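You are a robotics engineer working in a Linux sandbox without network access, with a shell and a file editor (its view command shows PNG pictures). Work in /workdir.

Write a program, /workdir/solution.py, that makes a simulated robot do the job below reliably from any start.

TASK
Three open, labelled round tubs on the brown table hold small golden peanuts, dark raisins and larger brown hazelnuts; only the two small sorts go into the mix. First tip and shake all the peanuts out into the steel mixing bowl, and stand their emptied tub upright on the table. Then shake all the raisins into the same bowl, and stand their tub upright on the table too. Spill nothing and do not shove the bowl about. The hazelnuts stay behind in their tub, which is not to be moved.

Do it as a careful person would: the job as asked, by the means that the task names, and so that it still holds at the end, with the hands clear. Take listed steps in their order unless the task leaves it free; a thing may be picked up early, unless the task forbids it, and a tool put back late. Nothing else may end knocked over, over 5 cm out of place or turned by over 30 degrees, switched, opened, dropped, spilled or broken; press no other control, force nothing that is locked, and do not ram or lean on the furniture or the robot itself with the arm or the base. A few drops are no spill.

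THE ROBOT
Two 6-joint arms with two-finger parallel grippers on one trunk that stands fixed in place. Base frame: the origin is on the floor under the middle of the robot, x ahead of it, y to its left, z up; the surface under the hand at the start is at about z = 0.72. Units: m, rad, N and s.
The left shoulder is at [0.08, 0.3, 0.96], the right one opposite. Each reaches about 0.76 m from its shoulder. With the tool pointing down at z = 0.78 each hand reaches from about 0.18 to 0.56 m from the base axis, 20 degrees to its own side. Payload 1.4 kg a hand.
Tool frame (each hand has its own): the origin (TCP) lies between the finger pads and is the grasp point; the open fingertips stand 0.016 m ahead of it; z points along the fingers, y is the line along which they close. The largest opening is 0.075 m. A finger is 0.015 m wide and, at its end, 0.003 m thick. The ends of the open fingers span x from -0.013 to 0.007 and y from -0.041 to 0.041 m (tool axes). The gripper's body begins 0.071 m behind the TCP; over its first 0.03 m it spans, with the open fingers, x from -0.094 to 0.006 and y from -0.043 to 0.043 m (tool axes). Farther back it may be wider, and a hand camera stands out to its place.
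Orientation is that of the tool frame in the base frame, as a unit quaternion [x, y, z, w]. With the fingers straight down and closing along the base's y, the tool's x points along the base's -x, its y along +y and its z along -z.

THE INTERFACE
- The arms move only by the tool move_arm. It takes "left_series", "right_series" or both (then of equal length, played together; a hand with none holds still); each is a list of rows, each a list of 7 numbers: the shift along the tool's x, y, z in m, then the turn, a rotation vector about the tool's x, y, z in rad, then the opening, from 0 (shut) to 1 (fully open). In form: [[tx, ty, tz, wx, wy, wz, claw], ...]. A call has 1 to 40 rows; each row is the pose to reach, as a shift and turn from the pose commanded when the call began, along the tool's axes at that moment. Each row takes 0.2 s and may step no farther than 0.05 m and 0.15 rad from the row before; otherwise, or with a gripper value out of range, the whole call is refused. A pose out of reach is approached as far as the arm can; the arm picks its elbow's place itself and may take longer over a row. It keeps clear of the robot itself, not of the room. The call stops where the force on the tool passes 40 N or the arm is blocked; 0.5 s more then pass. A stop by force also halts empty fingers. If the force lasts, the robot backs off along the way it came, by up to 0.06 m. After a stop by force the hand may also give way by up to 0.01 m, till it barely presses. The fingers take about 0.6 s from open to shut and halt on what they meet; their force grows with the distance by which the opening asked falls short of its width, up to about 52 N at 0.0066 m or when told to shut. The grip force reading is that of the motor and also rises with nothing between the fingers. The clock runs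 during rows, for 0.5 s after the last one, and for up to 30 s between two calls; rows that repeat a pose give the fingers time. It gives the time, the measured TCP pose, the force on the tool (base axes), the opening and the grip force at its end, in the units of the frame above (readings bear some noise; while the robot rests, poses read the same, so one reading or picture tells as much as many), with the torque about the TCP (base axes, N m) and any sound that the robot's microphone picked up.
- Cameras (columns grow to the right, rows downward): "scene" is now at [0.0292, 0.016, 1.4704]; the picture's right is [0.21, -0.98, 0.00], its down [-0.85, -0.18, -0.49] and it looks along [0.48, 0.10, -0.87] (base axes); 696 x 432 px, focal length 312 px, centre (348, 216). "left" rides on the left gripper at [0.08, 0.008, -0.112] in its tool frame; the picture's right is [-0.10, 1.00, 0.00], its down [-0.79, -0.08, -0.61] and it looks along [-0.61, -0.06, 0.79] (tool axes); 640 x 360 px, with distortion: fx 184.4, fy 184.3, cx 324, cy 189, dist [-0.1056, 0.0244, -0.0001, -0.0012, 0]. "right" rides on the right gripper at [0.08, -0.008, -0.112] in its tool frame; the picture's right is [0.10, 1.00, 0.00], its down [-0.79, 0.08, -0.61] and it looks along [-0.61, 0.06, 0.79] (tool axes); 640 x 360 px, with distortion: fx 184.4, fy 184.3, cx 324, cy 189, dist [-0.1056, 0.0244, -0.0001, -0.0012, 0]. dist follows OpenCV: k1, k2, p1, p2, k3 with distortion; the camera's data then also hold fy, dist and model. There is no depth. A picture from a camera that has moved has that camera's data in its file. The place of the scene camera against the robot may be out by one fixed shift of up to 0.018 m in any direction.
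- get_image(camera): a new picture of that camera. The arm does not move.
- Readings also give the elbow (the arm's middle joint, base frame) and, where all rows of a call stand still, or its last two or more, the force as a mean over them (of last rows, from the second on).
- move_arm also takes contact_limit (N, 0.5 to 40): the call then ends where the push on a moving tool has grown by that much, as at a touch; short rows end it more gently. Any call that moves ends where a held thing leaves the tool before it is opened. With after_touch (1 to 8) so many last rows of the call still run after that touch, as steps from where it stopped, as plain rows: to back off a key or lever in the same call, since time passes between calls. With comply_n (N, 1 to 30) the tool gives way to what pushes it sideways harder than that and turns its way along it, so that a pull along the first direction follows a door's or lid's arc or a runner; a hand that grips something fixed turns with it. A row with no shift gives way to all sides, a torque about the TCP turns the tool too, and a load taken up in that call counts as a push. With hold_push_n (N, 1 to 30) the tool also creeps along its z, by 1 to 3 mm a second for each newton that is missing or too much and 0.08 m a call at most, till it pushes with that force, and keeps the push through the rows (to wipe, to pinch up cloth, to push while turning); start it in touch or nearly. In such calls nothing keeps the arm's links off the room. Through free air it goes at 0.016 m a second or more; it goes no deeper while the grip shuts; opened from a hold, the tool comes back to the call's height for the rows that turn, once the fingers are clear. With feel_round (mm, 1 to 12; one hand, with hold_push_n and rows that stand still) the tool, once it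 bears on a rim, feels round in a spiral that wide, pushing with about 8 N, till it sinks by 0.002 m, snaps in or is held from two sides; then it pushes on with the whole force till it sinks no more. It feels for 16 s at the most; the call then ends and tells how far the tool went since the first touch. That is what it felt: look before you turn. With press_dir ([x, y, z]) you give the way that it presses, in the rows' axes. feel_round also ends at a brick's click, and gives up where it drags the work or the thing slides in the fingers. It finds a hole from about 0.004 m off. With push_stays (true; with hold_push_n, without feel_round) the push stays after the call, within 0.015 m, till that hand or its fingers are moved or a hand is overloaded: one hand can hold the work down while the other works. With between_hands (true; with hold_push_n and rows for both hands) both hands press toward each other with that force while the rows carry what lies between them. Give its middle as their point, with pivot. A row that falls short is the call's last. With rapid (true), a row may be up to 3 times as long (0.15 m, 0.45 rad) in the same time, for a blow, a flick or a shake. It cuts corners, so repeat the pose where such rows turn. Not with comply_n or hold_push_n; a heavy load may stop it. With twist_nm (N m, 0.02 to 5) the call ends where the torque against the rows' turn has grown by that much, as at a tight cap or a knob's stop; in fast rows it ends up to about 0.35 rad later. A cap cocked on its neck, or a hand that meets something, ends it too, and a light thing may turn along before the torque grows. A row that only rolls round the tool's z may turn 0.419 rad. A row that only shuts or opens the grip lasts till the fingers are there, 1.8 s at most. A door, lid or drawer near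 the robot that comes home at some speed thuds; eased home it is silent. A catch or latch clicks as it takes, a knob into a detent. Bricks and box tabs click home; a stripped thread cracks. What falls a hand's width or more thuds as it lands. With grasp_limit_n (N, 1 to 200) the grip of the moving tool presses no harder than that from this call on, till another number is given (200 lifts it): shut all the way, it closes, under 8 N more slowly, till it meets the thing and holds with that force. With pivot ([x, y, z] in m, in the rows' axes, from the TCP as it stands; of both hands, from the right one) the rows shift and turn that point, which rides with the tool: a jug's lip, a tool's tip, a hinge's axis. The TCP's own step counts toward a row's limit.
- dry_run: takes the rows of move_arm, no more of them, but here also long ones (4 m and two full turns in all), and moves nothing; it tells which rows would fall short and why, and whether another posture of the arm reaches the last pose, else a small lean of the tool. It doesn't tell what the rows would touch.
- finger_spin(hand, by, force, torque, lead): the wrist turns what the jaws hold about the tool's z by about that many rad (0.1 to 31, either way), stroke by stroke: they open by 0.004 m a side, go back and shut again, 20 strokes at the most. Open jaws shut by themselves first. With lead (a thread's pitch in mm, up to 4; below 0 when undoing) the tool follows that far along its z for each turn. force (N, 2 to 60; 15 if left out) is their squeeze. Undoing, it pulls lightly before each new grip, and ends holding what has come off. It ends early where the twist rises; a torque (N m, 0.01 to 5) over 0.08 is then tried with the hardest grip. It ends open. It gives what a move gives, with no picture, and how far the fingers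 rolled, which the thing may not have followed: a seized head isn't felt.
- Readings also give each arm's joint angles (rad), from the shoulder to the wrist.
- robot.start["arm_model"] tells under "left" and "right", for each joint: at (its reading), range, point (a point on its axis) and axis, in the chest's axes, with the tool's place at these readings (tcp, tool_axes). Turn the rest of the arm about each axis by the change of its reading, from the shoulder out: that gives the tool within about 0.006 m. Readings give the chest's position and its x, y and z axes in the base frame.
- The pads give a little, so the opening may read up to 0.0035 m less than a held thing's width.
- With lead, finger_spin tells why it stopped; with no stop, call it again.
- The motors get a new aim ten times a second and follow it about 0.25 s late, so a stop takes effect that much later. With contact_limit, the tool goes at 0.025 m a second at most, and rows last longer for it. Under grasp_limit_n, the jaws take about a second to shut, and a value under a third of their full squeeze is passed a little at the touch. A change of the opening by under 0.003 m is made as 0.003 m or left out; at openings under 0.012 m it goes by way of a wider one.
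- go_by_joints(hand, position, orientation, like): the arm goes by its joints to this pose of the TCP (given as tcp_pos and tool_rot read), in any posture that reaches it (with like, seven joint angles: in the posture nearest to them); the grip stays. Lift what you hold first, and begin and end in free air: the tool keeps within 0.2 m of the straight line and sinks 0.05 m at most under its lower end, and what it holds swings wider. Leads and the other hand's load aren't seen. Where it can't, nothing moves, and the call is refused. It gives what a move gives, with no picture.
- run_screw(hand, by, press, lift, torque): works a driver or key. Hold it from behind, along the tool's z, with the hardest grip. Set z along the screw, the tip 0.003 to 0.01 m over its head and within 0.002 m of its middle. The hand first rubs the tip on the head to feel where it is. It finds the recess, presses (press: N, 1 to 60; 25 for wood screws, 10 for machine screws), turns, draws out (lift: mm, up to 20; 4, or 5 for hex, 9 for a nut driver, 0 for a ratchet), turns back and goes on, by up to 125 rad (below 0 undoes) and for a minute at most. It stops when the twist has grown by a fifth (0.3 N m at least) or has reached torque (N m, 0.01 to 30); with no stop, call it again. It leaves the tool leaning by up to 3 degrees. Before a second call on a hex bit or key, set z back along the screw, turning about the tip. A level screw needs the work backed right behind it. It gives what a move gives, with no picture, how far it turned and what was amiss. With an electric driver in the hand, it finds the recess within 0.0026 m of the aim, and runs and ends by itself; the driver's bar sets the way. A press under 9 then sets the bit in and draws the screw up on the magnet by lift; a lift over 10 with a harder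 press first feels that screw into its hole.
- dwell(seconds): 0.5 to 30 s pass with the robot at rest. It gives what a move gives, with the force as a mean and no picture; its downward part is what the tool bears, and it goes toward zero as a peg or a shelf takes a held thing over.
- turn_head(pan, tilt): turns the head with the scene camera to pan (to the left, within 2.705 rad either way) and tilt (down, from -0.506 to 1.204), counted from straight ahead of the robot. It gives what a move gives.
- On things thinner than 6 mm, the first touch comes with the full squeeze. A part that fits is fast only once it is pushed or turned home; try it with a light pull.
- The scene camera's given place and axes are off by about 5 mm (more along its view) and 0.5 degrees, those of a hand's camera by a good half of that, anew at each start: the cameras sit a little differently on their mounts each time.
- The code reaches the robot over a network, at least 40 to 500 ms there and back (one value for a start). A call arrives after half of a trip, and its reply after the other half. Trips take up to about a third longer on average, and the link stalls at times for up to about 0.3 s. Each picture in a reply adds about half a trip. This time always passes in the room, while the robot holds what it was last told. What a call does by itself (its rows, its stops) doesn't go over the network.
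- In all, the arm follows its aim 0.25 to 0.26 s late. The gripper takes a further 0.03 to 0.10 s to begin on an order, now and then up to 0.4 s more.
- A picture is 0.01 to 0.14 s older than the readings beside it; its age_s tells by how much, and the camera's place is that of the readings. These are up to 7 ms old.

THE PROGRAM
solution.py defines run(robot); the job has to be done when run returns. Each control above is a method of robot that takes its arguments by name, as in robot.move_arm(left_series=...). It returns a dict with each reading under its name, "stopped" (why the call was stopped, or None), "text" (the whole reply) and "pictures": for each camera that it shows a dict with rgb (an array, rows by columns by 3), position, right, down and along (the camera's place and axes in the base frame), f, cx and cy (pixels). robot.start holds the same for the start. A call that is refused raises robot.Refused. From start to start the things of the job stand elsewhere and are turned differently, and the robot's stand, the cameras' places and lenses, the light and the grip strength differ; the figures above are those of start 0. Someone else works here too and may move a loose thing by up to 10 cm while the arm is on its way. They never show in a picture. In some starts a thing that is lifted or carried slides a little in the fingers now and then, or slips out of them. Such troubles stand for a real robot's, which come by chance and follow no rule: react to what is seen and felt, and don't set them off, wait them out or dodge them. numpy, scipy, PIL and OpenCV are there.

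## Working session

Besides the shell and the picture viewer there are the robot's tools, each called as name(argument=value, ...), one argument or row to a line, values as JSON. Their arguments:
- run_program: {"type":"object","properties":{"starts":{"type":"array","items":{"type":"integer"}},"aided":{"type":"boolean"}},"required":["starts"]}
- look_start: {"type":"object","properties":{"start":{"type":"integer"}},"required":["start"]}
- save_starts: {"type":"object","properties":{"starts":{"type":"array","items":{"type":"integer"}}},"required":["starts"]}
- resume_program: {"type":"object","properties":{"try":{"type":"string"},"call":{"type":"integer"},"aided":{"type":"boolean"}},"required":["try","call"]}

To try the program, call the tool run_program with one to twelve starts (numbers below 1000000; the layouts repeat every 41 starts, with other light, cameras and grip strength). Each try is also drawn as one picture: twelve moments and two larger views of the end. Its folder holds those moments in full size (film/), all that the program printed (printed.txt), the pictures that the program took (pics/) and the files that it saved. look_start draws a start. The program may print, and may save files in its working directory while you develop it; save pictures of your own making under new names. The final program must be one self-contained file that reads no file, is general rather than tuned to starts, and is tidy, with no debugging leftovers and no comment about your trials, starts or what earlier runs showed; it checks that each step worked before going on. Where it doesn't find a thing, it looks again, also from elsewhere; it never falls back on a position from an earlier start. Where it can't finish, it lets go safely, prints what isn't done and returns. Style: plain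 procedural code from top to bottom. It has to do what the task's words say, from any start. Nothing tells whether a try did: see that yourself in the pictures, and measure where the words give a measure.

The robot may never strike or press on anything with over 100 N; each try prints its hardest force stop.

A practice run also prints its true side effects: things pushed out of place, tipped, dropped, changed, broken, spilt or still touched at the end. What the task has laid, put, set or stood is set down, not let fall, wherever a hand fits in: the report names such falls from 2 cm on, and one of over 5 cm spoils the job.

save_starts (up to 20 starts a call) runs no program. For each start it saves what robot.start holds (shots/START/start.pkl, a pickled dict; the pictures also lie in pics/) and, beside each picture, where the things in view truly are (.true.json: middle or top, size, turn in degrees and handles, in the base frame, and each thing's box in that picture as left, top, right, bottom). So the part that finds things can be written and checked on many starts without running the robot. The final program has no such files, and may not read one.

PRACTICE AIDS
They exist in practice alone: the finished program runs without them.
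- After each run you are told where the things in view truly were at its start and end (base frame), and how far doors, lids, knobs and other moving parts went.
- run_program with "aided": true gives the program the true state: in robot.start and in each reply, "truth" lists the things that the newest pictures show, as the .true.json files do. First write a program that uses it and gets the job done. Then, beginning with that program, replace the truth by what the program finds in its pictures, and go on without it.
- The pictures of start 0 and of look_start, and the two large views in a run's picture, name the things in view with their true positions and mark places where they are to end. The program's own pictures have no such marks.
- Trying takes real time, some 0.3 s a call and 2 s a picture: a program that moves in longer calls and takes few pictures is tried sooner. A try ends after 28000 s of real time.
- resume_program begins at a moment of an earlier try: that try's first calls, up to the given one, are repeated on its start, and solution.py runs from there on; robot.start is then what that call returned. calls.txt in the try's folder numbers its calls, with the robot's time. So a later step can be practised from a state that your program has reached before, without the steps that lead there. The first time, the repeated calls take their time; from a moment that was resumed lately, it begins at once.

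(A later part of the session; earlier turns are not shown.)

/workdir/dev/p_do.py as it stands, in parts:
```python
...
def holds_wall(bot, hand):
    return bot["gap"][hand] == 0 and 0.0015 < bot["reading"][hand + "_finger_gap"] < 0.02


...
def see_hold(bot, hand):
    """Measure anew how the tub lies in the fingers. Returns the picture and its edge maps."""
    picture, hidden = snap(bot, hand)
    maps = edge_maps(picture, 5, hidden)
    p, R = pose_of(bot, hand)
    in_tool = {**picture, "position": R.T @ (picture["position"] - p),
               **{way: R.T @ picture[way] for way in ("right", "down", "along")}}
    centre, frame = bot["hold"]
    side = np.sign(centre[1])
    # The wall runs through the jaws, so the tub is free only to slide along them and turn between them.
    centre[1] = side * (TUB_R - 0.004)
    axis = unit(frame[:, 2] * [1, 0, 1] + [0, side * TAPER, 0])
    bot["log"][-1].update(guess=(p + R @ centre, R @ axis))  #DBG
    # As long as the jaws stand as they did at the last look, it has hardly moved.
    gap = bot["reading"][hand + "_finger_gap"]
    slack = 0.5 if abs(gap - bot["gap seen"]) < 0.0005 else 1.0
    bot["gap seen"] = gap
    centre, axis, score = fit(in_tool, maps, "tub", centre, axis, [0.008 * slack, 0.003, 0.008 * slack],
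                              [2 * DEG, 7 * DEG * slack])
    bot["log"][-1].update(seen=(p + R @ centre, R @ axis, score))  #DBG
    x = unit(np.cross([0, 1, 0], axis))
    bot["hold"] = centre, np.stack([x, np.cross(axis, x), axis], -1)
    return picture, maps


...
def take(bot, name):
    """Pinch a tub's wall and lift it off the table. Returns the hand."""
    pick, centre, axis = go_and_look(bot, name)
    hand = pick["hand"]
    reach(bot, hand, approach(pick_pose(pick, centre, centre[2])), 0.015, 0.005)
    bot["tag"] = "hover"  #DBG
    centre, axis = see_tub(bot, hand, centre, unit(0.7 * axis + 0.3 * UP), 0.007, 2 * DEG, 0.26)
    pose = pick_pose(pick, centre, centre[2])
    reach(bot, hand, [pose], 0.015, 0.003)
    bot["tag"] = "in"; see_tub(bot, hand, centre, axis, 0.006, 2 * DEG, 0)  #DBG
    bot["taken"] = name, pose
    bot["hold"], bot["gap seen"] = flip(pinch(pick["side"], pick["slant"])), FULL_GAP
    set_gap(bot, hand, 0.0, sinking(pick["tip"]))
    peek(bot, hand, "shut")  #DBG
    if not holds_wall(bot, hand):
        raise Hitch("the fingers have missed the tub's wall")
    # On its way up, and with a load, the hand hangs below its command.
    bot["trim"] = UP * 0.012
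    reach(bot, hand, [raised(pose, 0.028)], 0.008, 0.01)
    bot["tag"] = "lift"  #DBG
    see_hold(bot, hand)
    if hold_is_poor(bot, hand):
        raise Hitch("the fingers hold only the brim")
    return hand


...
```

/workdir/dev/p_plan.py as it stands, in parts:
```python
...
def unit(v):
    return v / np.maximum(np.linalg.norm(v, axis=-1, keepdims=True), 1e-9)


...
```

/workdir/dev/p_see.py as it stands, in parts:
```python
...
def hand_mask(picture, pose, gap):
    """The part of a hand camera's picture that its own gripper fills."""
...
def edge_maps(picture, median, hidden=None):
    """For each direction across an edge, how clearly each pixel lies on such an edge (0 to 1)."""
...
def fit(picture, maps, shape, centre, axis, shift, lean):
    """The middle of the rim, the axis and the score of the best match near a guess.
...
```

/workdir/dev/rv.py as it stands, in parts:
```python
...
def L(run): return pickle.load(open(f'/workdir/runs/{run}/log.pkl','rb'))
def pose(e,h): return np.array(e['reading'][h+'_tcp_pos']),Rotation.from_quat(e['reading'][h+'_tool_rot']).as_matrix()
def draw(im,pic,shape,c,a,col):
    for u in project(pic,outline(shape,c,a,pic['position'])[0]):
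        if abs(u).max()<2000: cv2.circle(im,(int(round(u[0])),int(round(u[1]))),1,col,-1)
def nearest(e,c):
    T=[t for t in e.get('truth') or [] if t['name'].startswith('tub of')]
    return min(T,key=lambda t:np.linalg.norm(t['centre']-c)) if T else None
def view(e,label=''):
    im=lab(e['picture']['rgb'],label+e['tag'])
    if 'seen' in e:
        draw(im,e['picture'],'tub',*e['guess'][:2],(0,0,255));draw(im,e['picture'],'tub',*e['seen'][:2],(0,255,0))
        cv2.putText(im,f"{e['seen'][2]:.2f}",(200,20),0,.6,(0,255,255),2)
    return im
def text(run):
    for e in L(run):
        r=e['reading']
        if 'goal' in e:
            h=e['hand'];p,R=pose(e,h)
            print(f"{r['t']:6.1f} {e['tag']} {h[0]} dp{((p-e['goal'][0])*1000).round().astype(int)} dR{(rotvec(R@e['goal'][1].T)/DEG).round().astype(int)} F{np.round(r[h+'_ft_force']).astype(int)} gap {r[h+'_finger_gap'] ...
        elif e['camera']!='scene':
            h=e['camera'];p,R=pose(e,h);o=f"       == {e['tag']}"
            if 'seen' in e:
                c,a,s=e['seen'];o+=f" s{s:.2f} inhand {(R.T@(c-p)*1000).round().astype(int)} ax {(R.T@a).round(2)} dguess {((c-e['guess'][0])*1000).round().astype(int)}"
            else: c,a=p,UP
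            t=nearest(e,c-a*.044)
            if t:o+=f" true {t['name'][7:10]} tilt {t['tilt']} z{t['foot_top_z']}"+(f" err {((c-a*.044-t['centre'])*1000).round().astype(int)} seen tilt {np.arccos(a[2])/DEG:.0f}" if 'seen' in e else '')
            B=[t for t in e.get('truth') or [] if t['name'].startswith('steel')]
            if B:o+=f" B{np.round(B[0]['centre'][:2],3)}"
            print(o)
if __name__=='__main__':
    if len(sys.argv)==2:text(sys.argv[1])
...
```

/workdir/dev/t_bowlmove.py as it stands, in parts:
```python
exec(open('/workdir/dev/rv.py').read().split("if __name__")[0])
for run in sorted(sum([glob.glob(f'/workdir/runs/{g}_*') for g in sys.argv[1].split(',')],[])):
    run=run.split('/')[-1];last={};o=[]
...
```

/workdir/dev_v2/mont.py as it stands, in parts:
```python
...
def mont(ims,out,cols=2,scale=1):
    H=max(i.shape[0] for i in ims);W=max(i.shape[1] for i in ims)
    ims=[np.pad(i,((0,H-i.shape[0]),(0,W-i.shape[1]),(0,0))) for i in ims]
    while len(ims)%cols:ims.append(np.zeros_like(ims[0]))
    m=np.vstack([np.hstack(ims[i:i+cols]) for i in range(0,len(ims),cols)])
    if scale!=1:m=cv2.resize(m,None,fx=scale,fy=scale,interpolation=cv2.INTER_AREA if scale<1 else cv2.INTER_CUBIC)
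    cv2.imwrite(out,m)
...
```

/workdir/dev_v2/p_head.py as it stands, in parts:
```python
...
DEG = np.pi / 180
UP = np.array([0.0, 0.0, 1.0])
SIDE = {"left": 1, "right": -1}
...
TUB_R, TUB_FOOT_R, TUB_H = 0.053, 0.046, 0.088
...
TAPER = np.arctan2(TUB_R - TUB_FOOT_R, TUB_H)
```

run_program(
  starts=[24,106,67,49,55,53],
  aided=true,
)

```text
start 24: the program ran to its end; ended at 325 s after 219 calls; force stops 0; side effects: none; picture: runs/022_start24/film.png
truly, at the start (base frame, m): tub of peanuts middle [0.777, 0.041, 0.764], turned -4.0 degrees; steel mixing bowl middle [0.491, 0.102, 0.77], turned 143.0 degrees; brown table top [0.778, 0.38, 0.72], turned -90.0 degrees; tub of raisins middle [0.766, 0.193, 0.764], turned -122.0 degrees; tub of hazelnuts middle [0.78, 0.377, 0.764], turned -90.0 degrees; flour scoop middle [0.77, -0.143, 0.736], turned -90.0 degrees
truly, at the end (base frame, m): tub of peanuts middle [0.507, 0.414, 0.764], turned 36.0 degrees; steel mixing bowl middle [0.481, 0.101, 0.77], turned 143.0 degrees; tub of raisins middle [0.607, 0.321, 0.764], turned -87.0 degrees
truly, parts that move: right box latch turns from 0 (shut) to 80 (open) degrees: 0 at the start, 0 to 0 on the way, 0 at the end; kitchen scale tare button slides from 0 (shut) to 2 (open) mm: -0 at the start, -0 to -0 on the way, -0 at the end; storage box handle turns from 0 (shut) to 180 (open) degrees: -0 at the start, -0 to -0 on the way, -0 at the end
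peanuts left 1 slant 32 tip 48 heading 52 14.4
Starting over: the fingers hold only the brim
  place [0.57 0.32] 2.2 3
peanuts left -1 slant 54 tip 0 heading 324 1.5
  place [0.51 0.41] 3.9 3
  error [-0.016  0.024] now [0. 0.] shift [-0.028  0.004]
Starting over: the tub is not where it was seen
raisins left -1 slant 54 tip 24 heading 304 2.6
  STOPPED 246.3 stopped in row 15 (left hand): the held thing left the tool; the comma
  place [0.62 0.32] 0.9 3

start 106: the program ran to its end; ended at 355 s after 224 calls; force stops 0; side effects: none; picture: runs/022_start106/film.png
truly, at the start (base frame, m): tub of peanuts middle [0.777, 0.041, 0.764], turned -4.0 degrees; steel mixing bowl middle [0.491, 0.102, 0.77], turned 143.0 degrees; brown table top [0.778, 0.38, 0.72], turned -90.0 degrees; tub of raisins middle [0.766, 0.193, 0.764], turned -122.0 degrees; tub of hazelnuts middle [0.78, 0.377, 0.764], turned -90.0 degrees; flour scoop middle [0.77, -0.143, 0.736], turned -90.0 degrees
truly, at the end (base frame, m): tub of peanuts middle [0.523, 0.396, 0.764], turned 74.0 degrees; steel mixing bowl middle [0.481, 0.1, 0.77], turned 145.0 degrees; brown table top [0.778, 0.38, 0.72], turned -90.0 degrees; tub of raisins middle [0.629, 0.303, 0.764], turned -78.0 degrees
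truly, parts that move: right box latch turns from 0 (shut) to 80 (open) degrees: 0 at the start, 0 to 0 on the way, 0 at the end; storage box handle turns from 0 (shut) to 180 (open) degrees: -0 at the start, -0 to -0 on the way, -0 at the end
  error [-0.026 -0.007] now [0. 0.] shift [-0.026 -0.007]
Starting over: the tub is not where it was seen
peanuts left 1 slant 44 tip 48 heading 40 10.0
  STOPPED 64.8 stopped in row 14 (left hand): the held thing left the tool; the comma
Starting over: the fingers hold only the brim
  place [0.6  0.31] 2.1 3
peanuts left -1 slant 54 tip 0 heading 312 1.5
  place [0.53 0.4 ] 3.7 3
raisins left -1 slant 54 tip 30 heading 304 2.7
  place [0.63 0.31] 0.7 3

start 67: the program ran to its end; ended at 376 s after 247 calls; force stops 0; side effects: none; picture: runs/022_start67/film.png
truly, at the start (base frame, m): tub of peanuts middle [0.709, -0.07, 0.764], turned -39.0 degrees; steel mixing bowl middle [0.547, -0.189, 0.77], turned 41.0 degrees; brown table top [0.564, 0.253, 0.72], turned -45.0 degrees; tub of raisins middle [0.74, 0.157, 0.764], turned -62.0 degrees; clear tub middle [0.397, 0.381, 0.747], turned -45.0 degrees; storage box lid middle [0.503, 0.488, 0.843], turned -45.0 degrees; right box latch middle [0.592, 0.399, 0.835], turned to 0.0 degrees (shut 0.0, open 80.0); tub of hazelnuts middle [0.583, 0.238, 0.764], turned -45.0 degrees; storage box middle [0.503, 0.488, 0.78], turned -45.0 degrees; storage box handle middle [0.523, 0.507, 0.849], turned to -0.0 degrees (shut 0.0, open 180.0); left box latch middle [0.415, 0.576, 0.835], turned to 0.0 degrees (shut 0.0, open 80.0); spoon middle [0.3, 0.542, 0.769], turned 139.0 degrees; bowl middle [0.276, 0.564, 0.756], turned -45.0 degrees; hazelnuts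 tub lid middle [0.721, 0.354, 0.724], turned -45.0 degrees; small zip bag middle [0.383, 0.64, 0.722]; small zip bag middle [0.376, 0.648, 0.725]
truly, at the end (base frame, m): tub of peanuts middle [0.433, 0.133, 0.764], turned -31.0 degrees; steel mixing bowl middle [0.547, -0.189, 0.77], turned 41.0 degrees; brown table top [0.564, 0.253, 0.72], turned -45.0 degrees; tub of raisins middle [0.292, 0.056, 0.764], turned -15.0 degrees; left box latch middle [0.415, 0.576, 0.835], turned to 0.0 degrees (shut 0.0, open 80.0); storage box lid middle [0.503, 0.488, 0.843], turned -45.0 degrees; storage box handle middle [0.523, 0.507, 0.849], turned to -0.0 degrees (shut 0.0, open 180.0); spoon middle [0.3, 0.542, 0.769], turned 139.0 degrees; bowl middle [0.276, 0.564, 0.756], turned -45.0 degrees; clear tub middle [0.397, 0.381, 0.747], turned -45.0 degrees; small zip bag middle [0.204, 0.464, 0.722]; storage box middle [0.503, 0.488, 0.78], turned -45.0 degrees; right box latch middle [0.592, 0.399, 0.835], turned to 0.0 degrees (shut 0.0, open 80.0); nut pouch middle [0.181, 0.721, 0.736]
truly, parts that move: right box latch turns from 0 (shut) to 80 (open) degrees: 0 at the start, 0 to 0 on the way, 0 at the end; storage box handle turns from 0 (shut) to 180 (open) degrees: -0 at the start, -0 to -0 on the way, -0 at the end; left box latch turns from 0 (shut) to 80 (open) degrees: 0 at the start, 0 to 0 on the way, 0 at the end; kitchen scale tare button slides from 0 (shut) to 2 (open) mm: -0 at the start, -0 to -0 on the way, -0 at the end
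peanuts left 1 slant 54 tip 42 heading 16 9.2
  STOPPED 39.1 stopped in row 15 (left hand): the held thing left the tool; the comma
  STOPPED 40.9 stopped in row 1 (left hand): the held thing left the tool; the comman
  place [0.6  0.04] 2.1 1
peanuts right 1 slant 54 tip 8 heading 52 1.7
  place [0.44 0.13] 9.6 3
raisins left -1 slant 0 tip 42 heading 268 8.6
  place [0.33 0.28] 3.7 3
raisins right 1 slant 54 tip 8 heading 104 1.7
  place [0.29 0.05] 1.6 3

start 49: the program ran to its end; ended at 256 s after 155 calls; force stops 0; side effects: none; picture: runs/022_start49/film.png
truly, at the start (base frame, m): tub of peanuts middle [0.773, -0.035, 0.764], turned -100.0 degrees; steel mixing bowl middle [0.439, 0.077, 0.77], turned 102.0 degrees; brown table top [0.728, 0.38, 0.72], turned -90.0 degrees; tub of raisins middle [0.687, 0.103, 0.764], turned 178.0 degrees; tub of hazelnuts middle [0.776, 0.32, 0.764], turned -90.0 degrees; flour scoop middle [0.766, -0.2, 0.736], turned -90.0 degrees; clear tub middle [0.7, 0.589, 0.747], turned -90.0 degrees
truly, at the end (base frame, m): tub of peanuts middle [0.623, -0.131, 0.764], turned -131.0 degrees; steel mixing bowl middle [0.439, 0.077, 0.77], turned 102.0 degrees; brown table top [0.728, 0.38, 0.72], turned -90.0 degrees; tub of raisins middle [0.592, 0.315, 0.764], turned -115.0 degrees
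truly, parts that move: kitchen scale tare button slides from 0 (shut) to 2 (open) mm: -0 at the start, -0 to -0 on the way, -0 at the end; right box latch turns from 0 (shut) to 80 (open) degrees: 0 at the start, 0 to 0 on the way, 0 at the end; storage box handle turns from 0 (shut) to 180 (open) degrees: -0 at the start, -0 to -0 on the way, -0 at the end
peanuts right 1 slant 54 tip 48 heading 76 7.7
  place [ 0.62 -0.13] 2.1 3
raisins left -1 slant 54 tip 8 heading 308 1.7
  place [0.57 0.32] 0.6 3

start 55: the program ran to its end; ended at 275 s after 148 calls; force stops 0; side effects: none; picture: runs/022_start55/film.png
truly, at the start (base frame, m): tub of peanuts middle [0.609, -0.076, 0.764], turned -13.0 degrees; steel mixing bowl middle [0.477, 0.241, 0.77], turned -4.0 degrees; brown table top [0.778, 0.33, 0.72], turned -90.0 degrees; tub of raisins middle [0.768, 0.014, 0.764], turned 40.0 degrees; tub of hazelnuts middle [0.78, 0.327, 0.764], turned -90.0 degrees; flour scoop middle [0.77, -0.193, 0.736], turned -90.0 degrees; clear tub middle [0.75, 0.539, 0.747], turned -90.0 degrees
truly, at the end (base frame, m): tub of peanuts middle [0.534, -0.078, 0.764], turned -10.0 degrees; steel mixing bowl middle [0.477, 0.241, 0.77], turned -4.0 degrees; brown table top [0.778, 0.33, 0.72], turned -90.0 degrees; tub of raisins middle [0.58, 0.557, 0.764], turned 139.0 degrees
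truly, parts that move: right box latch turns from 0 (shut) to 80 (open) degrees: 0 at the start, 0 to 0 on the way, 0 at the end; kitchen scale tare button slides from 0 (shut) to 2 (open) mm: -0 at the start, -0 to -0 on the way, -0 at the end; storage box handle turns from 0 (shut) to 180 (open) degrees: -0 at the start, -0 to -0 on the way, -0 at the end; left box latch turns from 0 (shut) to 80 (open) degrees: 0 at the start, 0 to 0 on the way, 0 at the end
peanuts left -1 slant 54 tip 16 heading 288 1.8
  STOPPED 46.8 stopped in row 16 (left hand): the held thing left the tool; the comma
  place [ 0.53 -0.07] 8.3 3
raisins left -1 slant 54 tip 48 heading 280 8.0
  place [0.57 0.56] 1.0 3

start 53: the program ran to its end; ended at 294 s after 195 calls; force stops 0; side effects: none; picture: runs/022_start53/film.png
truly, at the start (base frame, m): tub of peanuts middle [0.711, -0.114, 0.764], turned 74.0 degrees; steel mixing bowl middle [0.524, 0.192, 0.77], turned 140.0 degrees; brown table top [0.728, 0.33, 0.72], turned -90.0 degrees; tub of raisins middle [0.754, 0.086, 0.764], turned 44.0 degrees; flour scoop middle [0.72, -0.282, 0.736], turned -90.0 degrees; tub of hazelnuts middle [0.73, 0.238, 0.764], turned -90.0 degrees; clear tub middle [0.7, 0.539, 0.747], turned -90.0 degrees
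truly, at the end (base frame, m): tub of peanuts middle [0.519, -0.06, 0.764], turned 33.0 degrees; steel mixing bowl middle [0.524, 0.192, 0.77], turned 140.0 degrees; brown table top [0.728, 0.33, 0.72], turned -90.0 degrees; tub of raisins middle [0.553, 0.446, 0.764], turned 133.0 degrees
truly, parts that move: kitchen scale tare button slides from 0 (shut) to 2 (open) mm: -0 at the start, -0 to -0 on the way, -0 at the end; right box latch turns from 0 (shut) to 80 (open) degrees: 0 at the start, 0 to 0 on the way, 0 at the end; storage box handle turns from 0 (shut) to 180 (open) degrees: -0 at the start, -0 to -0 on the way, -0 at the end; left box latch turns from 0 (shut) to 80 (open) degrees: 0 at the start, 0 to 0 on the way, 0 at the end
peanuts right -1 slant 54 tip 16 heading 336 5.9
  place [ 0.57 -0.1 ] 1.0 1
peanuts left 1 slant 54 tip 16 heading 4 1.7
  place [ 0.51 -0.07] 20.8 3
raisins left -1 slant 54 tip 36 heading 296 6.9
  place [0.54 0.44] 1.2 3
```

```bash
cd /workdir && cat > dev/t_false.py <<'EOF'
exec(open('/workdir/dev/rv.py').read().split("if __name__")[0])
rng=np.random.default_rng(1)
S={k:[] for k in('look','hover','bowl')};F={k:[] for k in S};E={k:[] for k in S};H=[]
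for run in sorted(sum([glob.glob(f'/workdir/runs/{g}_*') for g in sys.argv[1].split(',')],[])):
  run=run.split('/')[-1];first={}
  for e in L(run):
    for t in e.get('truth') or []:
        if t['name'].startswith('tub of') and e['tag'] in('survey','watch','look','hover','in') and e['reading']['t']<40:
            c=np.array(t['centre'][:2])
            if t['name'] in first and np.linalg.norm(c-first[t['name']])>.01:print(run,t['name'],e['tag'],e['reading']['t'],c-first[t['name']])
            first[t['name']]=c
    if 'seen' not in e:continue
    if e['tag'] in('lift','half','back','down'):H.append(e['seen'][2])
    if e['tag'] not in('look','hover','half'):continue
    h=e['camera'];pic=e['picture'];maps=edge_maps(pic,5,hand_mask(pic,pose(e,h),e['reading'][h+'_finger_gap']))
    a=rng.uniform(0,7);d=rng.uniform(.04,.1)*np.array([np.cos(a),np.sin(a),0])
    if e['tag']=='half':
        k='bowl';c,s,_=e['bowl'];c2,_,s2=fit(pic,maps,'bowl',c+d,UP,[.02,.02,.006],3*DEG)
    else:
        k=e['tag'];c,ax,s=e['seen'];c2,_,s2=fit(pic,maps,'tub',c+d,ax,*{'look':(.018,3*DEG),'hover':(.007,2*DEG)}[k])
    S[k].append(s)
    if np.linalg.norm(c2-c)>.02:F[k].append(s2)
for k in S:print(k,'true',np.sort(S[k])[:8].round(2),'med',np.median(S[k]).round(2),'| false',len(F[k]),np.sort(F[k])[-10:].round(2),'med',np.median(F[k]).round(2))
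print('hold',np.sort(H)[:8].round(2))
EOF
python3 dev/t_false.py 020,021,022
```

```text
look true [0.49 0.49 0.5  0.52 0.53 0.54 0.55 0.55] med 0.58 | false 19 [0.24 0.25 0.25 0.26 0.26 0.3  0.3  0.35 0.35 0.35] med 0.24
hover true [0.35 0.35 0.38 0.4  0.4  0.41 0.42 0.42] med 0.47 | false 69 [0.27 0.29 0.29 0.29 0.29 0.31 0.31 0.32 0.33 0.34] med 0.24
bowl true [0.33 0.36 0.36 0.37 0.37 0.38 0.39 0.4 ] med 0.46 | false 10 [0.19 0.2  0.24 0.26 0.3  0.3  0.3  0.31 0.32 0.39] med 0.3
hold [0.21 0.25 0.26 0.26 0.26 0.27 0.27 0.27]
```

```bash
cd /workdir && sed -i 's/0.007, 2 \* DEG, 0.26)/0.007, 2 * DEG, 0.3)/' dev/p_do.py && cat > dev/t_worst.py <<'EOF'
exec(open('/workdir/dev/rv.py').read().split("if __name__")[0])
A=[]
for run in sorted(sum([glob.glob(f'/workdir/runs/{g}_*') for g in sys.argv[1].split(',')],[])):
  run=run.split('/')[-1]
  for e in L(run):
    if 'seen' in e and e['tag'] in sys.argv[2].split(','):
        c,a,s=e['seen'];t=nearest(e,c-a*.044)
        A.append((s,view(e,run[9:]+' '),f"{run} {e['tag']} s{s:.2f} tilt true {t['tilt']} seen {np.arccos(a[2])/DEG:.0f} err {((c-a*.044-t['centre'])*1000).round().astype(int)}" if t else ''))
A.sort(key=lambda a:a[0])
print('\n'.join(a[2] for a in A[:9]))
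mont([a[1] for a in A[:9]],'/workdir/dev/m0.png',3,.8)
EOF
python3 dev/t_worst.py 020,021,022 lift,half,back,down
```

```text
020_start20 back s0.21 tilt true 5 seen 2 err [  0 -11  31]
021_start70 down s0.25 tilt true 18 seen 1 err [ 8 -2  4]
021_start70 back s0.26 tilt true 20 seen 1 err [ 3 -4 -7]
020_start9 back s0.26 tilt true 1 seen 2 err [ 4 -7  0]
021_start70 back s0.26 tilt true 2 seen 11 err [-3  4 -4]
020_start20 back s0.27 tilt true 10 seen 15 err [-1 -6  3]
021_start28 back s0.27 tilt true 3 seen 3 err [3 6 0]
021_start47 back s0.27 tilt true 2 seen 7 err [11 14 -8]
020_start1 back s0.28 tilt true 8 seen 9 err [3 7 3]
```

View /workdir/dev/m0.png

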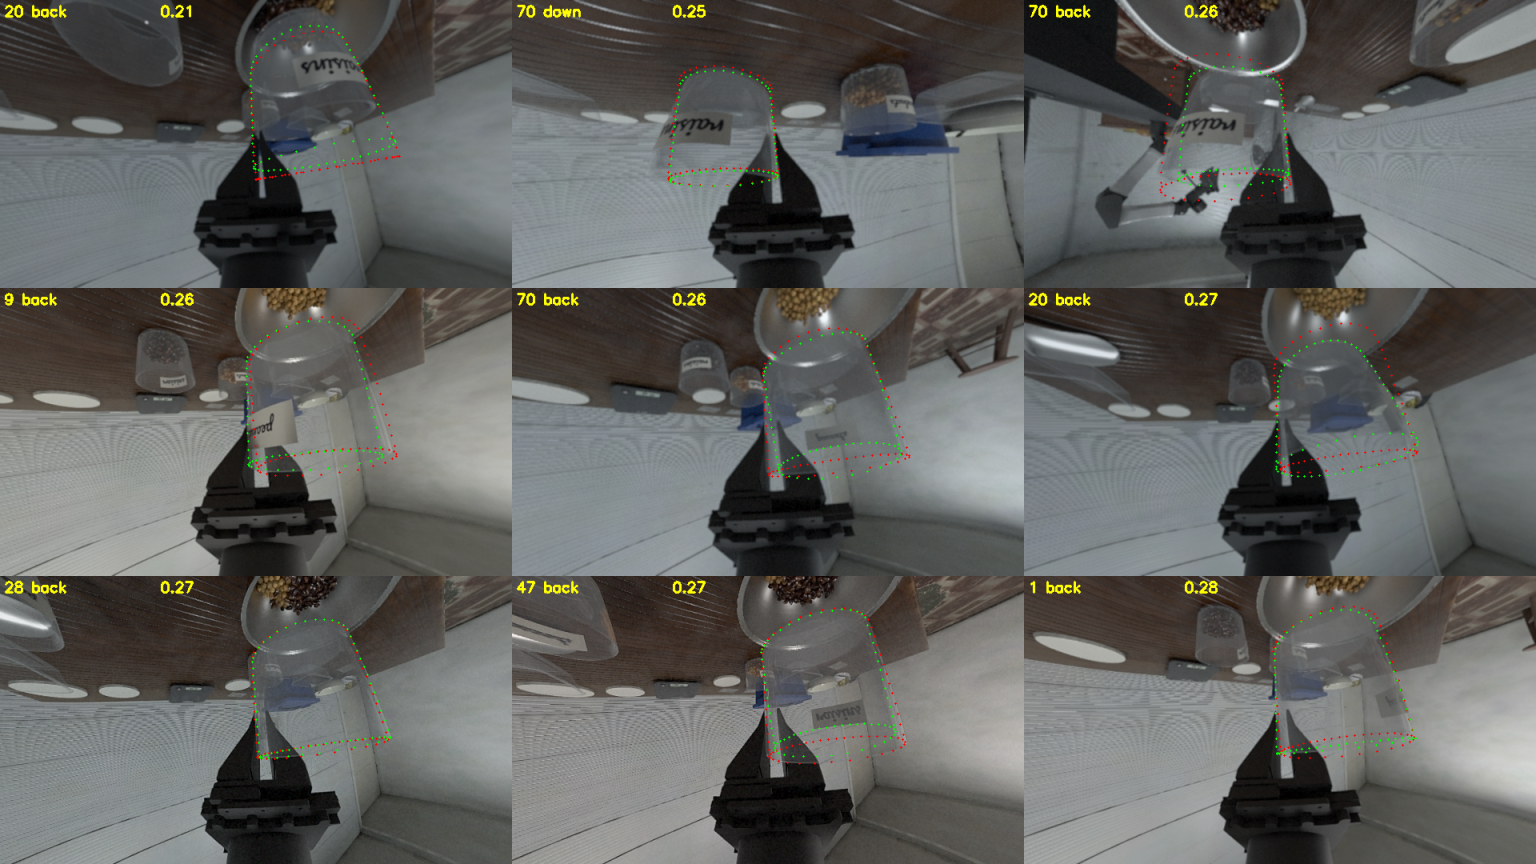

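```bash
cd /workdir && cat > dev/t_hold2.py <<'EOF'
exec(open('/workdir/dev/rv.py').read().split("if __name__")[0])
from multiprocessing import Pool
def job(run):
  out=[];hold=None;gs=1
  for e in L(run):
    if 'seen' not in e or e['tag'] not in('lift','half','back','down'):continue
    h=e['camera'];p,R=pose(e,h);pic=e['picture'];gap=e['reading'][h+'_finger_gap']
    maps=edge_maps(pic,5,hand_mask(pic,(p,R),gap))
    it={**pic,"position":R.T@(pic["position"]-p),**{w:R.T@pic[w] for w in("right","down","along")}}
    g=R.T@(e['guess'][0]-p),R.T@e['guess'][1]
    if e['tag']=='lift':gs=1
    elif hold is not None:
        side=np.sign(hold[0][1]);g=np.array([hold[0][0],side*(TUB_R-.004),hold[0][2]]),unit(hold[1]*[1,0,1]+[0,side*TAPER,0])
    sl=.5 if abs(gap-gs)<.0005 else 1.;gs=gap
    best=fit(it,maps,'tub',*g,[.008*sl,.003,.008*sl],[2*DEG,7*DEG*sl])
    if best[2]<float(sys.argv[2]):
        w=fit(it,maps,'tub',*g,[.014,.003,.014],[2*DEG,12*DEG])
        if w[2]>best[2]+float(sys.argv[3]):best=w
    c,a,s=best;hold=c,a;c,a=p+R@c,R@a
    t=nearest(e,c-a*.044);c0,a0,s0=e['seen']
    if t:
        eo=np.linalg.norm(c0-a0*.044-t['centre']);en=np.linalg.norm(c-a*.044-t['centre'])
        to=abs(np.arccos(a0[2])/DEG-t['tilt']);tn=abs(np.arccos(a[2])/DEG-t['tilt'])
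        out.append((eo,en,to,tn))
        if abs(eo-en)>.005 or abs(to-tn)>5:print(run,e['tag'],f"gap {gap} old s{s0:.2f} e{eo*1000:.0f} t{to:.0f} | new s{s:.2f} e{en*1000:.0f} t{tn:.0f}")
  return out
runs=[r.split('/')[-1] for r in sorted(sum([glob.glob(f'/workdir/runs/{g}_*') for g in sys.argv[1].split(',')],[]))]
with Pool(2) as P:o=np.array(sum(P.map(job,runs),[]))
print(len(o),o.mean(0),np.percentile(o,97,axis=0))
EOF
python3 dev/t_hold2.py 020,021,022 0.34 0.02
```

```text
020_start20 half gap 0.002 old s0.31 e38 t5 | new s0.43 e5 t1
020_start20 back gap 0.0016 old s0.21 e32 t3 | new s0.44 e6 t0
020_start20 down gap 0.0016 old s0.34 e17 t2 | new s0.47 e4 t2
021_start0 lift gap 0.0078 old s0.32 e6 t1 | new s0.38 e30 t2
021_start0 lift gap 0.0083 old s0.30 e9 t3 | new s0.33 e20 t3
021_start0 half gap 0.0083 old s0.43 e7 t2 | new s0.39 e21 t0
021_start47 down gap 0.0093 old s0.33 e22 t8 | new s0.40 e9 t3
021_start70 down gap 0.0046 old s0.25 e9 t17 | new s0.30 e7 t12
022_start106 back gap 0.0079 old s0.33 e21 t6 | new s0.39 e51 t4
022_start106 down gap 0.0079 old s0.36 e21 t4 | new s0.42 e53 t2
270 [0.011 0.011 2.524 2.444] [0.028 0.03  6.713 6.6  ]
```

```bash
cd /workdir && cat > dev/t_x.py <<'EOF'
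exec(open('/workdir/dev/rv.py').read().split("if __name__")[0])
ims=[]
for run,tags,idx in (('022_start106',('lift','back','down'),(0,1,2)),('021_start0',('lift','half'),(2,3,4)),('021_start70',('half','back','down'),(3,4,5))):
  E=[e for e in L(run) if 'seen' in e and e['tag'] in tags]
  for i in idx:
    e=E[i];h=e['camera'];p,R=pose(e,h);pic=e['picture'];gap=e['reading'][h+'_finger_gap']
    maps=edge_maps(pic,5,hand_mask(pic,(p,R),gap))
    it={**pic,"position":R.T@(pic["position"]-p),**{w:R.T@pic[w] for w in("right","down","along")}}
    g=R.T@(e['guess'][0]-p),R.T@e['guess'][1]
    c,a,s=fit(it,maps,'tub',*g,[.014,.003,.014],[2*DEG,12*DEG])
    print(run,e['tag'],gap,'guess',(g[0]*1000).round(),g[1].round(2),'old',(R.T@(e['seen'][0]-p)*1000).round(),(R.T@e['seen'][1]).round(2),round(e['seen'][2],2),'wide',(c*1000).round(),a.round(2),round(s,2))
    e['guess']=e['seen'][:2];e['seen']=p+R@c,R@a,s;ims.append(view(e,run[9:]+' '))
mont(ims,'/workdir/dev/m0.png',3,.8)
EOF
python3 dev/t_x.py
```

```text
022_start106 lift 0.0046 guess [-13. -49. -21.] [-0.69 -0.08 -0.72] old [  8. -49.  -4.] [-0.8 -0.1 -0.6] 0.3 wide [  8. -48.  -5.] [-0.79 -0.1  -0.6 ] 0.33
022_start106 back 0.0046 guess [  8. -49.  -4.] [-0.8  -0.08 -0.6 ] old [  7. -47.  -4.] [-0.81 -0.08 -0.59] 0.36 wide [  7. -47.  -4.] [-0.81 -0.08 -0.59] 0.36
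022_start106 down 0.0046 guess [  7. -49.  -4.] [-0.81 -0.08 -0.59] old [  7. -48.  -1.] [-0.81 -0.08 -0.58] 0.44 wide [  7. -48.  -2.] [-0.81 -0.08 -0.58] 0.44
021_start0 lift 0.0078 guess [-13. -49. -24.] [-0.81 -0.08 -0.59] old [ -9. -44.  -5.] [-0.81 -0.07 -0.58] 0.32 wide [ -5. -54.  19.] [-0.81 -0.11 -0.58] 0.38
021_start0 lift 0.0083 guess [-13. -49. -24.] [-0.81 -0.08 -0.59] old [-14. -53.  -8.] [-0.81 -0.11 -0.58] 0.3 wide [ -6. -51.   1.] [-0.76 -0.11 -0.64] 0.33
021_start0 half 0.0083 guess [-14. -49.  -8.] [-0.81 -0.08 -0.58] old [-10. -47. -12.] [-0.8  -0.1  -0.59] 0.43 wide [-10. -46. -12.] [-0.81 -0.09 -0.59] 0.44
021_start70 half 0.0115 guess [-18. -49. -22.] [-0.8  -0.08 -0.6 ] old [-16. -49. -24.] [-0.78 -0.13 -0.61] 0.4 wide [-16. -51. -23.] [-0.79 -0.14 -0.6 ] 0.39
021_start70 back 0.0048 guess [-16. -49. -24.] [-0.79 -0.08 -0.61] old [-26. -51.  -6.] [-0.79 -0.07 -0.61] 0.26 wide [-26. -50.  -6.] [-0.79 -0.07 -0.61] 0.28
021_start70 down 0.0046 guess [-26. -49.  -6.] [-0.79 -0.08 -0.61] old [-29. -50.  -5.] [-0.77 -0.07 -0.63] 0.25 wide [-10. -52.  27.] [-0.81 -0.09 -0.58] 0.3
```

View /workdir/dev/m0.png

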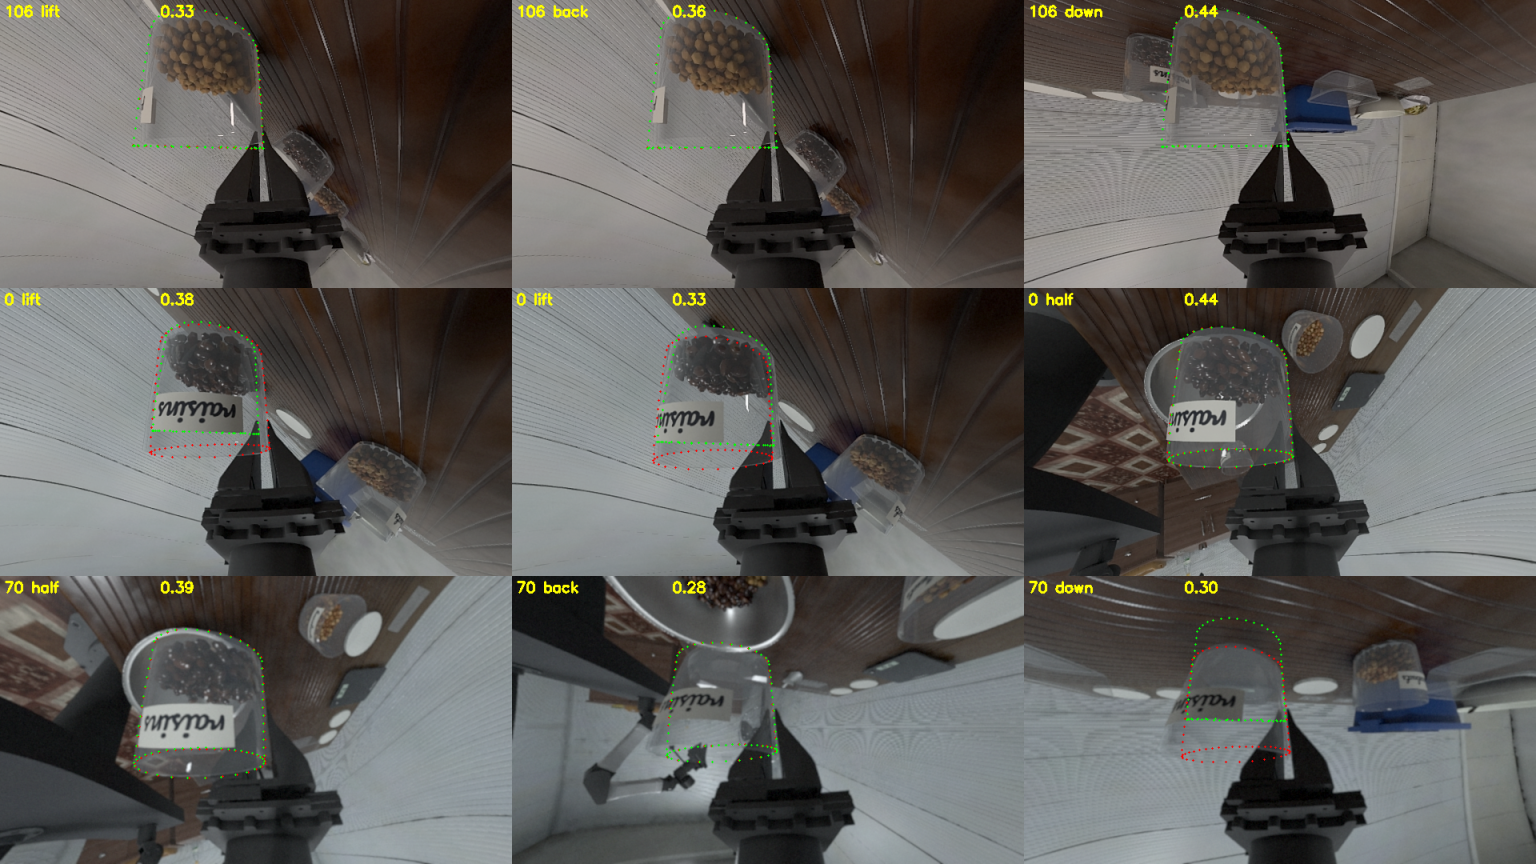

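```bash
cd /workdir && cat > dev/t_x.py <<'EOF'
exec(open('/workdir/dev/rv.py').read().split("if __name__")[0])
D=[];C=[]
for run in sorted(glob.glob('/workdir/runs/02*')+glob.glob('/workdir/runs/017*')):
  run=run.split('/')[-1];prev=None
  for e in L(run):
    if 'seen' not in e or e['tag'] not in('lift','half','back','down'):continue
    h=e['camera'];p,R=pose(e,h);gap=e['reading'][h+'_finger_gap']
    c,a,s=e['seen'];c=R.T@(c-p);a=R.T@a
    if e['tag']=='lift':prev=None
    if s<.37:continue
    D.append((gap*1000,c@a*1000,c[0]*1000,c[2]*1000,np.arctan2(-a[0],-a[2])/DEG))
    if prev is not None and abs(prev[0]-D[-1][0])>.8:C.append((prev[0],*(np.array(D[-1])-prev)))
    prev=np.array(D[-1])
D=np.array(D);D=D[D[:,4]>35]
for lo in np.arange(1,15,1.5):
    m=(D[:,0]>=lo)&(D[:,0]<lo+1.5)
    if m.any():print(lo,m.sum(),'depth,x,z,slant',D[m,1:].mean(0).round(),D[m,1:].std(0).round())
print('prev gap, dgap, ddepth, dx, dz, dslant');print(np.array(sorted(C,key=lambda c:c[1])).round(1))
EOF
python3 dev/t_x.py
```

```text
2.5 1 depth,x,z,slant [ 7. -2.  4. 37.] [0. 0. 0. 0.]
4.0 12 depth,x,z,slant [ 9. -4. -2. 50.] [11.  7.  7.  6.]
5.5 27 depth,x,z,slant [ 22.  -9. -18.  45.] [6. 5. 5. 4.]
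7.0 39 depth,x,z,slant [ 27. -10. -22.  44.] [5. 5. 6. 4.]
8.5 49 depth,x,z,slant [ 29. -11. -25.  48.] [4. 3. 5. 4.]
10.0 43 depth,x,z,slant [ 29. -13. -25.  51.] [2. 3. 4. 2.]
11.5 25 depth,x,z,slant [ 30. -13. -26.  51.] [2. 2. 4. 1.]
13.0 1 depth,x,z,slant [ 29. -15. -23.  52.] [0. 0. 0. 0.]
prev gap, dgap, ddepth, dx, dz, dslant
[[ 10.8  -6.7   1.    2.1  -3.1 -20.6]
 [ 10.6  -5.6  -1.4   1.4   2.7 -20.9]
 [ 10.1  -5.5   2.7  -4.2   6.9  -9.3]
 [ 11.1  -4.6  -6.8  -0.6  12.   -8.1]
 [ 10.7  -4.5  -1.4   2.   -2.  -14.8]
 [ 10.2  -3.9  -1.8  -1.4   3.4  -6.6]
 [ 12.2  -3.3   6.8   2.4  -6.3 -12.1]
 [  8.4  -3.1   3.   -0.1  -0.8  -6. ]
 [ 10.2  -2.9  -0.9   1.    1.   -9.9]
 [ 11.2  -2.9  -1.2   0.8  -2.9  -7.3]
 [  9.4  -2.8   0.1   1.9  -0.4 -10.3]
 [  7.3  -2.7  -6.3   0.   10.7  -7.5]
 [ 12.1  -2.7   0.4  -0.1   1.1  -5.2]
 [  7.8  -2.4  -1.1   1.    2.2  -6. ]
 [ 10.1  -2.3  -2.5  -0.3   0.1  -5.4]
 [  9.7  -2.2   0.1   0.9   0.7  -7.2]
 [  9.4  -2.1   2.3   1.3  -1.9  -6. ]
 [  8.8  -2.    1.1  -0.   -0.5  -4.7]
 [ 10.4  -2.   -1.2  -1.7   4.2  -2.8]
 [  8.8  -1.8  -5.9  -2.2  11.2  -3.7]
 [  9.8  -1.6   2.6   4.3  -3.5 -10.4]
 [  9.4  -1.5  -1.1   1.1   0.9  -5.2]
 [  9.4  -1.5   5.5   2.6  -9.  -10.6]
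 [  5.4  -1.4  -6.6   9.3  -2.9 -13.7]
 [  6.7  -1.4  -5.7   4.5   0.4  -7.9]
 [  9.9  -1.3  -1.3   0.7   1.4  -3.1]
 [  6.5  -1.3  -3.6   0.5   6.7  -1.8]
 [  7.6  -1.3  -0.3   1.9  -2.8  -9.9]
 [  6.3  -1.3   1.9   0.5  -0.7  -3.4]
 [  6.4  -1.3  -4.5  -2.9  12.4   2.2]
 [  7.2  -1.2  -3.7   0.3   8.    0.5]
 [  9.   -1.2   1.3   2.6  -6.2  -8.1]
 [ 10.6  -1.2  -1.4  -0.5   2.9   0.7]
 [ 10.1  -1.1   0.5   0.8   1.7  -2.7]
 [  7.7  -1.   -0.4  -1.9   6.3   0.5]
 [ 11.2  -1.    1.7   1.   -4.   -5.6]
 [  6.2  -0.9   1.6   0.2  -1.3  -1. ]
 [  8.   -0.9   5.1  -0.3  -2.9  -2.2]
 [ 10.3  -0.8  -0.4   1.    0.   -0.3]]
```

```bash
cd /workdir && sed -i 's/if w\[2\]>best\[2\]+float(sys.argv\[3\]):best=w/if w[2]>best[2]+float(sys.argv[3]) and w[0]@w[1]>4*gap-.022:best=w/' dev/t_hold2.py && python3 dev/t_hold2.py 016,017,020,021,022 0.34 0.02
```

```text
443 [0.011 0.011 2.671 2.481] [0.027 0.026 8.349 6.598]
```

```bash
cd /workdir && python3 -u dev/t_hold2.py 016,017,020,021,022 0.34 0.02
```

```text
016_start8 lift gap 0.0099 old s0.35 e20 t4 | new s0.33 e7 t3
016_start8 half gap 0.0097 old s0.42 e13 t6 | new s0.37 e4 t1
016_start14 half gap 0.0053 old s0.43 e10 t10 | new s0.48 e7 t3
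016_start26 lift gap 0.0038 old s0.41 e24 t9 | new s0.34 e12 t1
016_start26 back gap 0.0038 old s0.43 e23 t6 | new s0.38 e11 t1
016_start26 down gap 0.0036 old s0.51 e23 t14 | new s0.58 e18 t3
016_start26 lift gap 0.0055 old s0.49 e7 t6 | new s0.42 e9 t1
016_start26 down gap 0.0055 old s0.57 e8 t14 | new s0.53 e5 t0
020_start20 half gap 0.002 old s0.31 e38 t5 | new s0.43 e5 t1
020_start20 back gap 0.0016 old s0.21 e32 t3 | new s0.44 e6 t0
020_start20 down gap 0.0016 old s0.34 e17 t2 | new s0.47 e4 t2
021_start47 down gap 0.0093 old s0.33 e22 t8 | new s0.40 e9 t3
021_start70 down gap 0.0046 old s0.25 e9 t17 | new s0.30 e7 t12
443 [0.011 0.011 2.671 2.481] [0.027 0.026 8.349 6.598]
```

```bash
cd /workdir && python3 - <<'EOF'
p='dev/p_do.py'; s=open(p).read()
old=s[s.index('    centre, axis, score = fit(in_tool, maps, "tub", centre, axis, [0.008 * slack'):s.index('    bot["log"][-1].update(seen=(p + R @ centre')]
new='''    best = fit(in_tool, maps, "tub", centre, axis, [0.008 * slack, 0.003, 0.008 * slack], [2 * DEG, 7 * DEG * slack])
    if best[2] < 0.34:
        # It may have slid far. But jaws that stand wide have much of the wall: that tells the rim from the label.
        far = fit(in_tool, maps, "tub", centre, axis, [0.014, 0.003, 0.014], [2 * DEG, 12 * DEG])
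        if far[2] > best[2] + 0.02 and far[0] @ far[1] > 4 * gap - 0.022:
            best = far
    centre, axis, _ = best
'''
s=s.replace(old,new).replace('update(seen=(p + R @ centre, R @ axis, score))','update(seen=(p + R @ centre, R @ axis, best[2]))')
open(p,'w').write(s)
EOF
cat > dev/t_x.py <<'EOF'
exec(open('/workdir/dev/rv.py').read().split("if __name__")[0])
for run in sorted(glob.glob('/workdir/runs/0[012]*')):
  run=run.split('/')[-1]
  try: log=L(run)
  except Exception: continue
  o=[]
  for e in log:
    r=e.get('reading') if isinstance(e,dict) else None
    if not r:continue
    for h in SIDE:
        g=r.get(h+'_finger_gap',1)
        if g<.0024 and (not o or o[-1][0]!=r['t']):o.append((r['t'],round(g*1000,1),round(r[h+'_gripper_force']),'L' if 'left the tool' in str(r['stopped']) else ''))
  if o:print(run,len(o),o[:3],'min',min(x[1] for x in o),'max',max(x[1] for x in o))
EOF
python3 dev/t_x.py
```

```text
009_start24 4 [(30.4, 0.0, 38, ''), (32.0, 0.0, 39, ''), (33.0, 0.0, 39, '')] min 0.0 max 0.0
009_start26 4 [(40.9, 0.0, 40, 'L'), (43.6, 0.0, 39, ''), (45.8, 0.0, 39, '')] min 0.0 max 0.0
009_start4 12 [(34.2, 0.0, 44, 'L'), (35.2, 0.0, 44, ''), (40.1, 0.0, 44, '')] min 0.0 max 0.0
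010_start24 1 [(255.8, 0.0, 38, '')] min 0.0 max 0.0
016_start24 1 [(122.7, 0.0, 37, 'L')] min 0.0 max 0.0
017_start29 1 [(136.8, 0.0, 45, 'L')] min 0.0 max 0.0
017_start6 2 [(325.2, 0.0, 16, 'L'), (327.0, 0.0, 16, '')] min 0.0 max 0.0
020_start20 19 [(301.7, 2.0, 51, ''), (302.9, 2.0, 50, ''), (303.8, 2.0, 51, '')] min 1.6 max 2.0
021_start0 1 [(176.8, 0.0, 26, 'L')] min 0.0 max 0.0
```

```bash
cd /workdir && sed -i 's/and 0.0015 < bot/and 0.0004 < bot/' dev/p_do.py && cat > dev/t_x.py <<'EOF'
exec(open('/workdir/dev/rv.py').read().split("if __name__")[0])
o=[]
for run in sorted(glob.glob('/workdir/runs/02*')):
  run=run.split('/')[-1]
  F=[e['reading'][e['camera']+'_gripper_force'] for e in L(run) if e['tag'] in('lift','half','tipped','shaken','back','down')]
  o.append(f"{run[9:]}:{min(F):.0f}-{max(F):.0f}")
print(' '.join(o))
EOF
python3 dev/t_x.py; python3 dev/rv.py 021_start0 | awk '($1+0>160 && $1+0<182) || (f && /==/){print; f=1} ($1+0>182){exit}' | cut -c1-170
```

```text
1:34-52 10:39-53 11:46-54 13:52-55 15:45-53 16:35-52 18:17-59 20:32-51 21:20-59 4:17-58 7:30-51 9:48-59 0:20-52 22:42-51 23:31-52 25:18-56 27:31-55 28:29-55 30:38-60 43:46-56 47:32-52 58:37-54 65:12-50 70:30-59 106:38-50 24:38-50 49:36-53 53:37-59 55:21-50 67:33-51
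 165.0 move l dp[ 6 -2 18] dR[-1 -2  0] F[-4  1  3] gap 0.0078 20.0 
       == shut true rai tilt 45 z[0.705, 0.858] B[0.479 0.178]
 166.7 move l dp[ -3   1 -13] dR[0 1 0] F[11 -4 -6] gap 0.0078 19.8 
 167.9 settled l dp[-12   3 -31] dR[0 1 0] F[ 4 -3 -4] gap 0.0078 20.1 
 169.3 move l dp[-14   4 -35] dR[2 4 0] F[ 5 -1 -6] gap 0.0078 20.6 
 170.5 settled l dp[-10   4 -21] dR[2 4 0] F[ 0  0 -4] gap 0.0078 21.0 
 171.5 move l dp[ -9   3 -21] dR[1 3 0] F[-4  2 -1] gap 0.0078 20.1 
 172.7 settled l dp[ 4 -1  4] dR[1 3 0] F[-3  1 -1] gap 0.0078 19.9 
       == lift s0.32 inhand [ -9 -44  -5] ax [-0.81 -0.07 -0.58] dguess [ 14   2 -15] true rai tilt 39 z[0.742, 0.887] err [ 3  1 -6] seen tilt 40 B[0.479 0.178]
 176.8 move l dp[  6  -1 -55] dR[0 1 0] F[0 0 0] gap 0.0 26.1 stopped in row 6 (left hand): the held thing left the tool; the commanded pose is now the measured one
 181.9 move l dp[0 0 0] dR[0 0 0] F[-1  0  0] gap 0.064 0.0 
```

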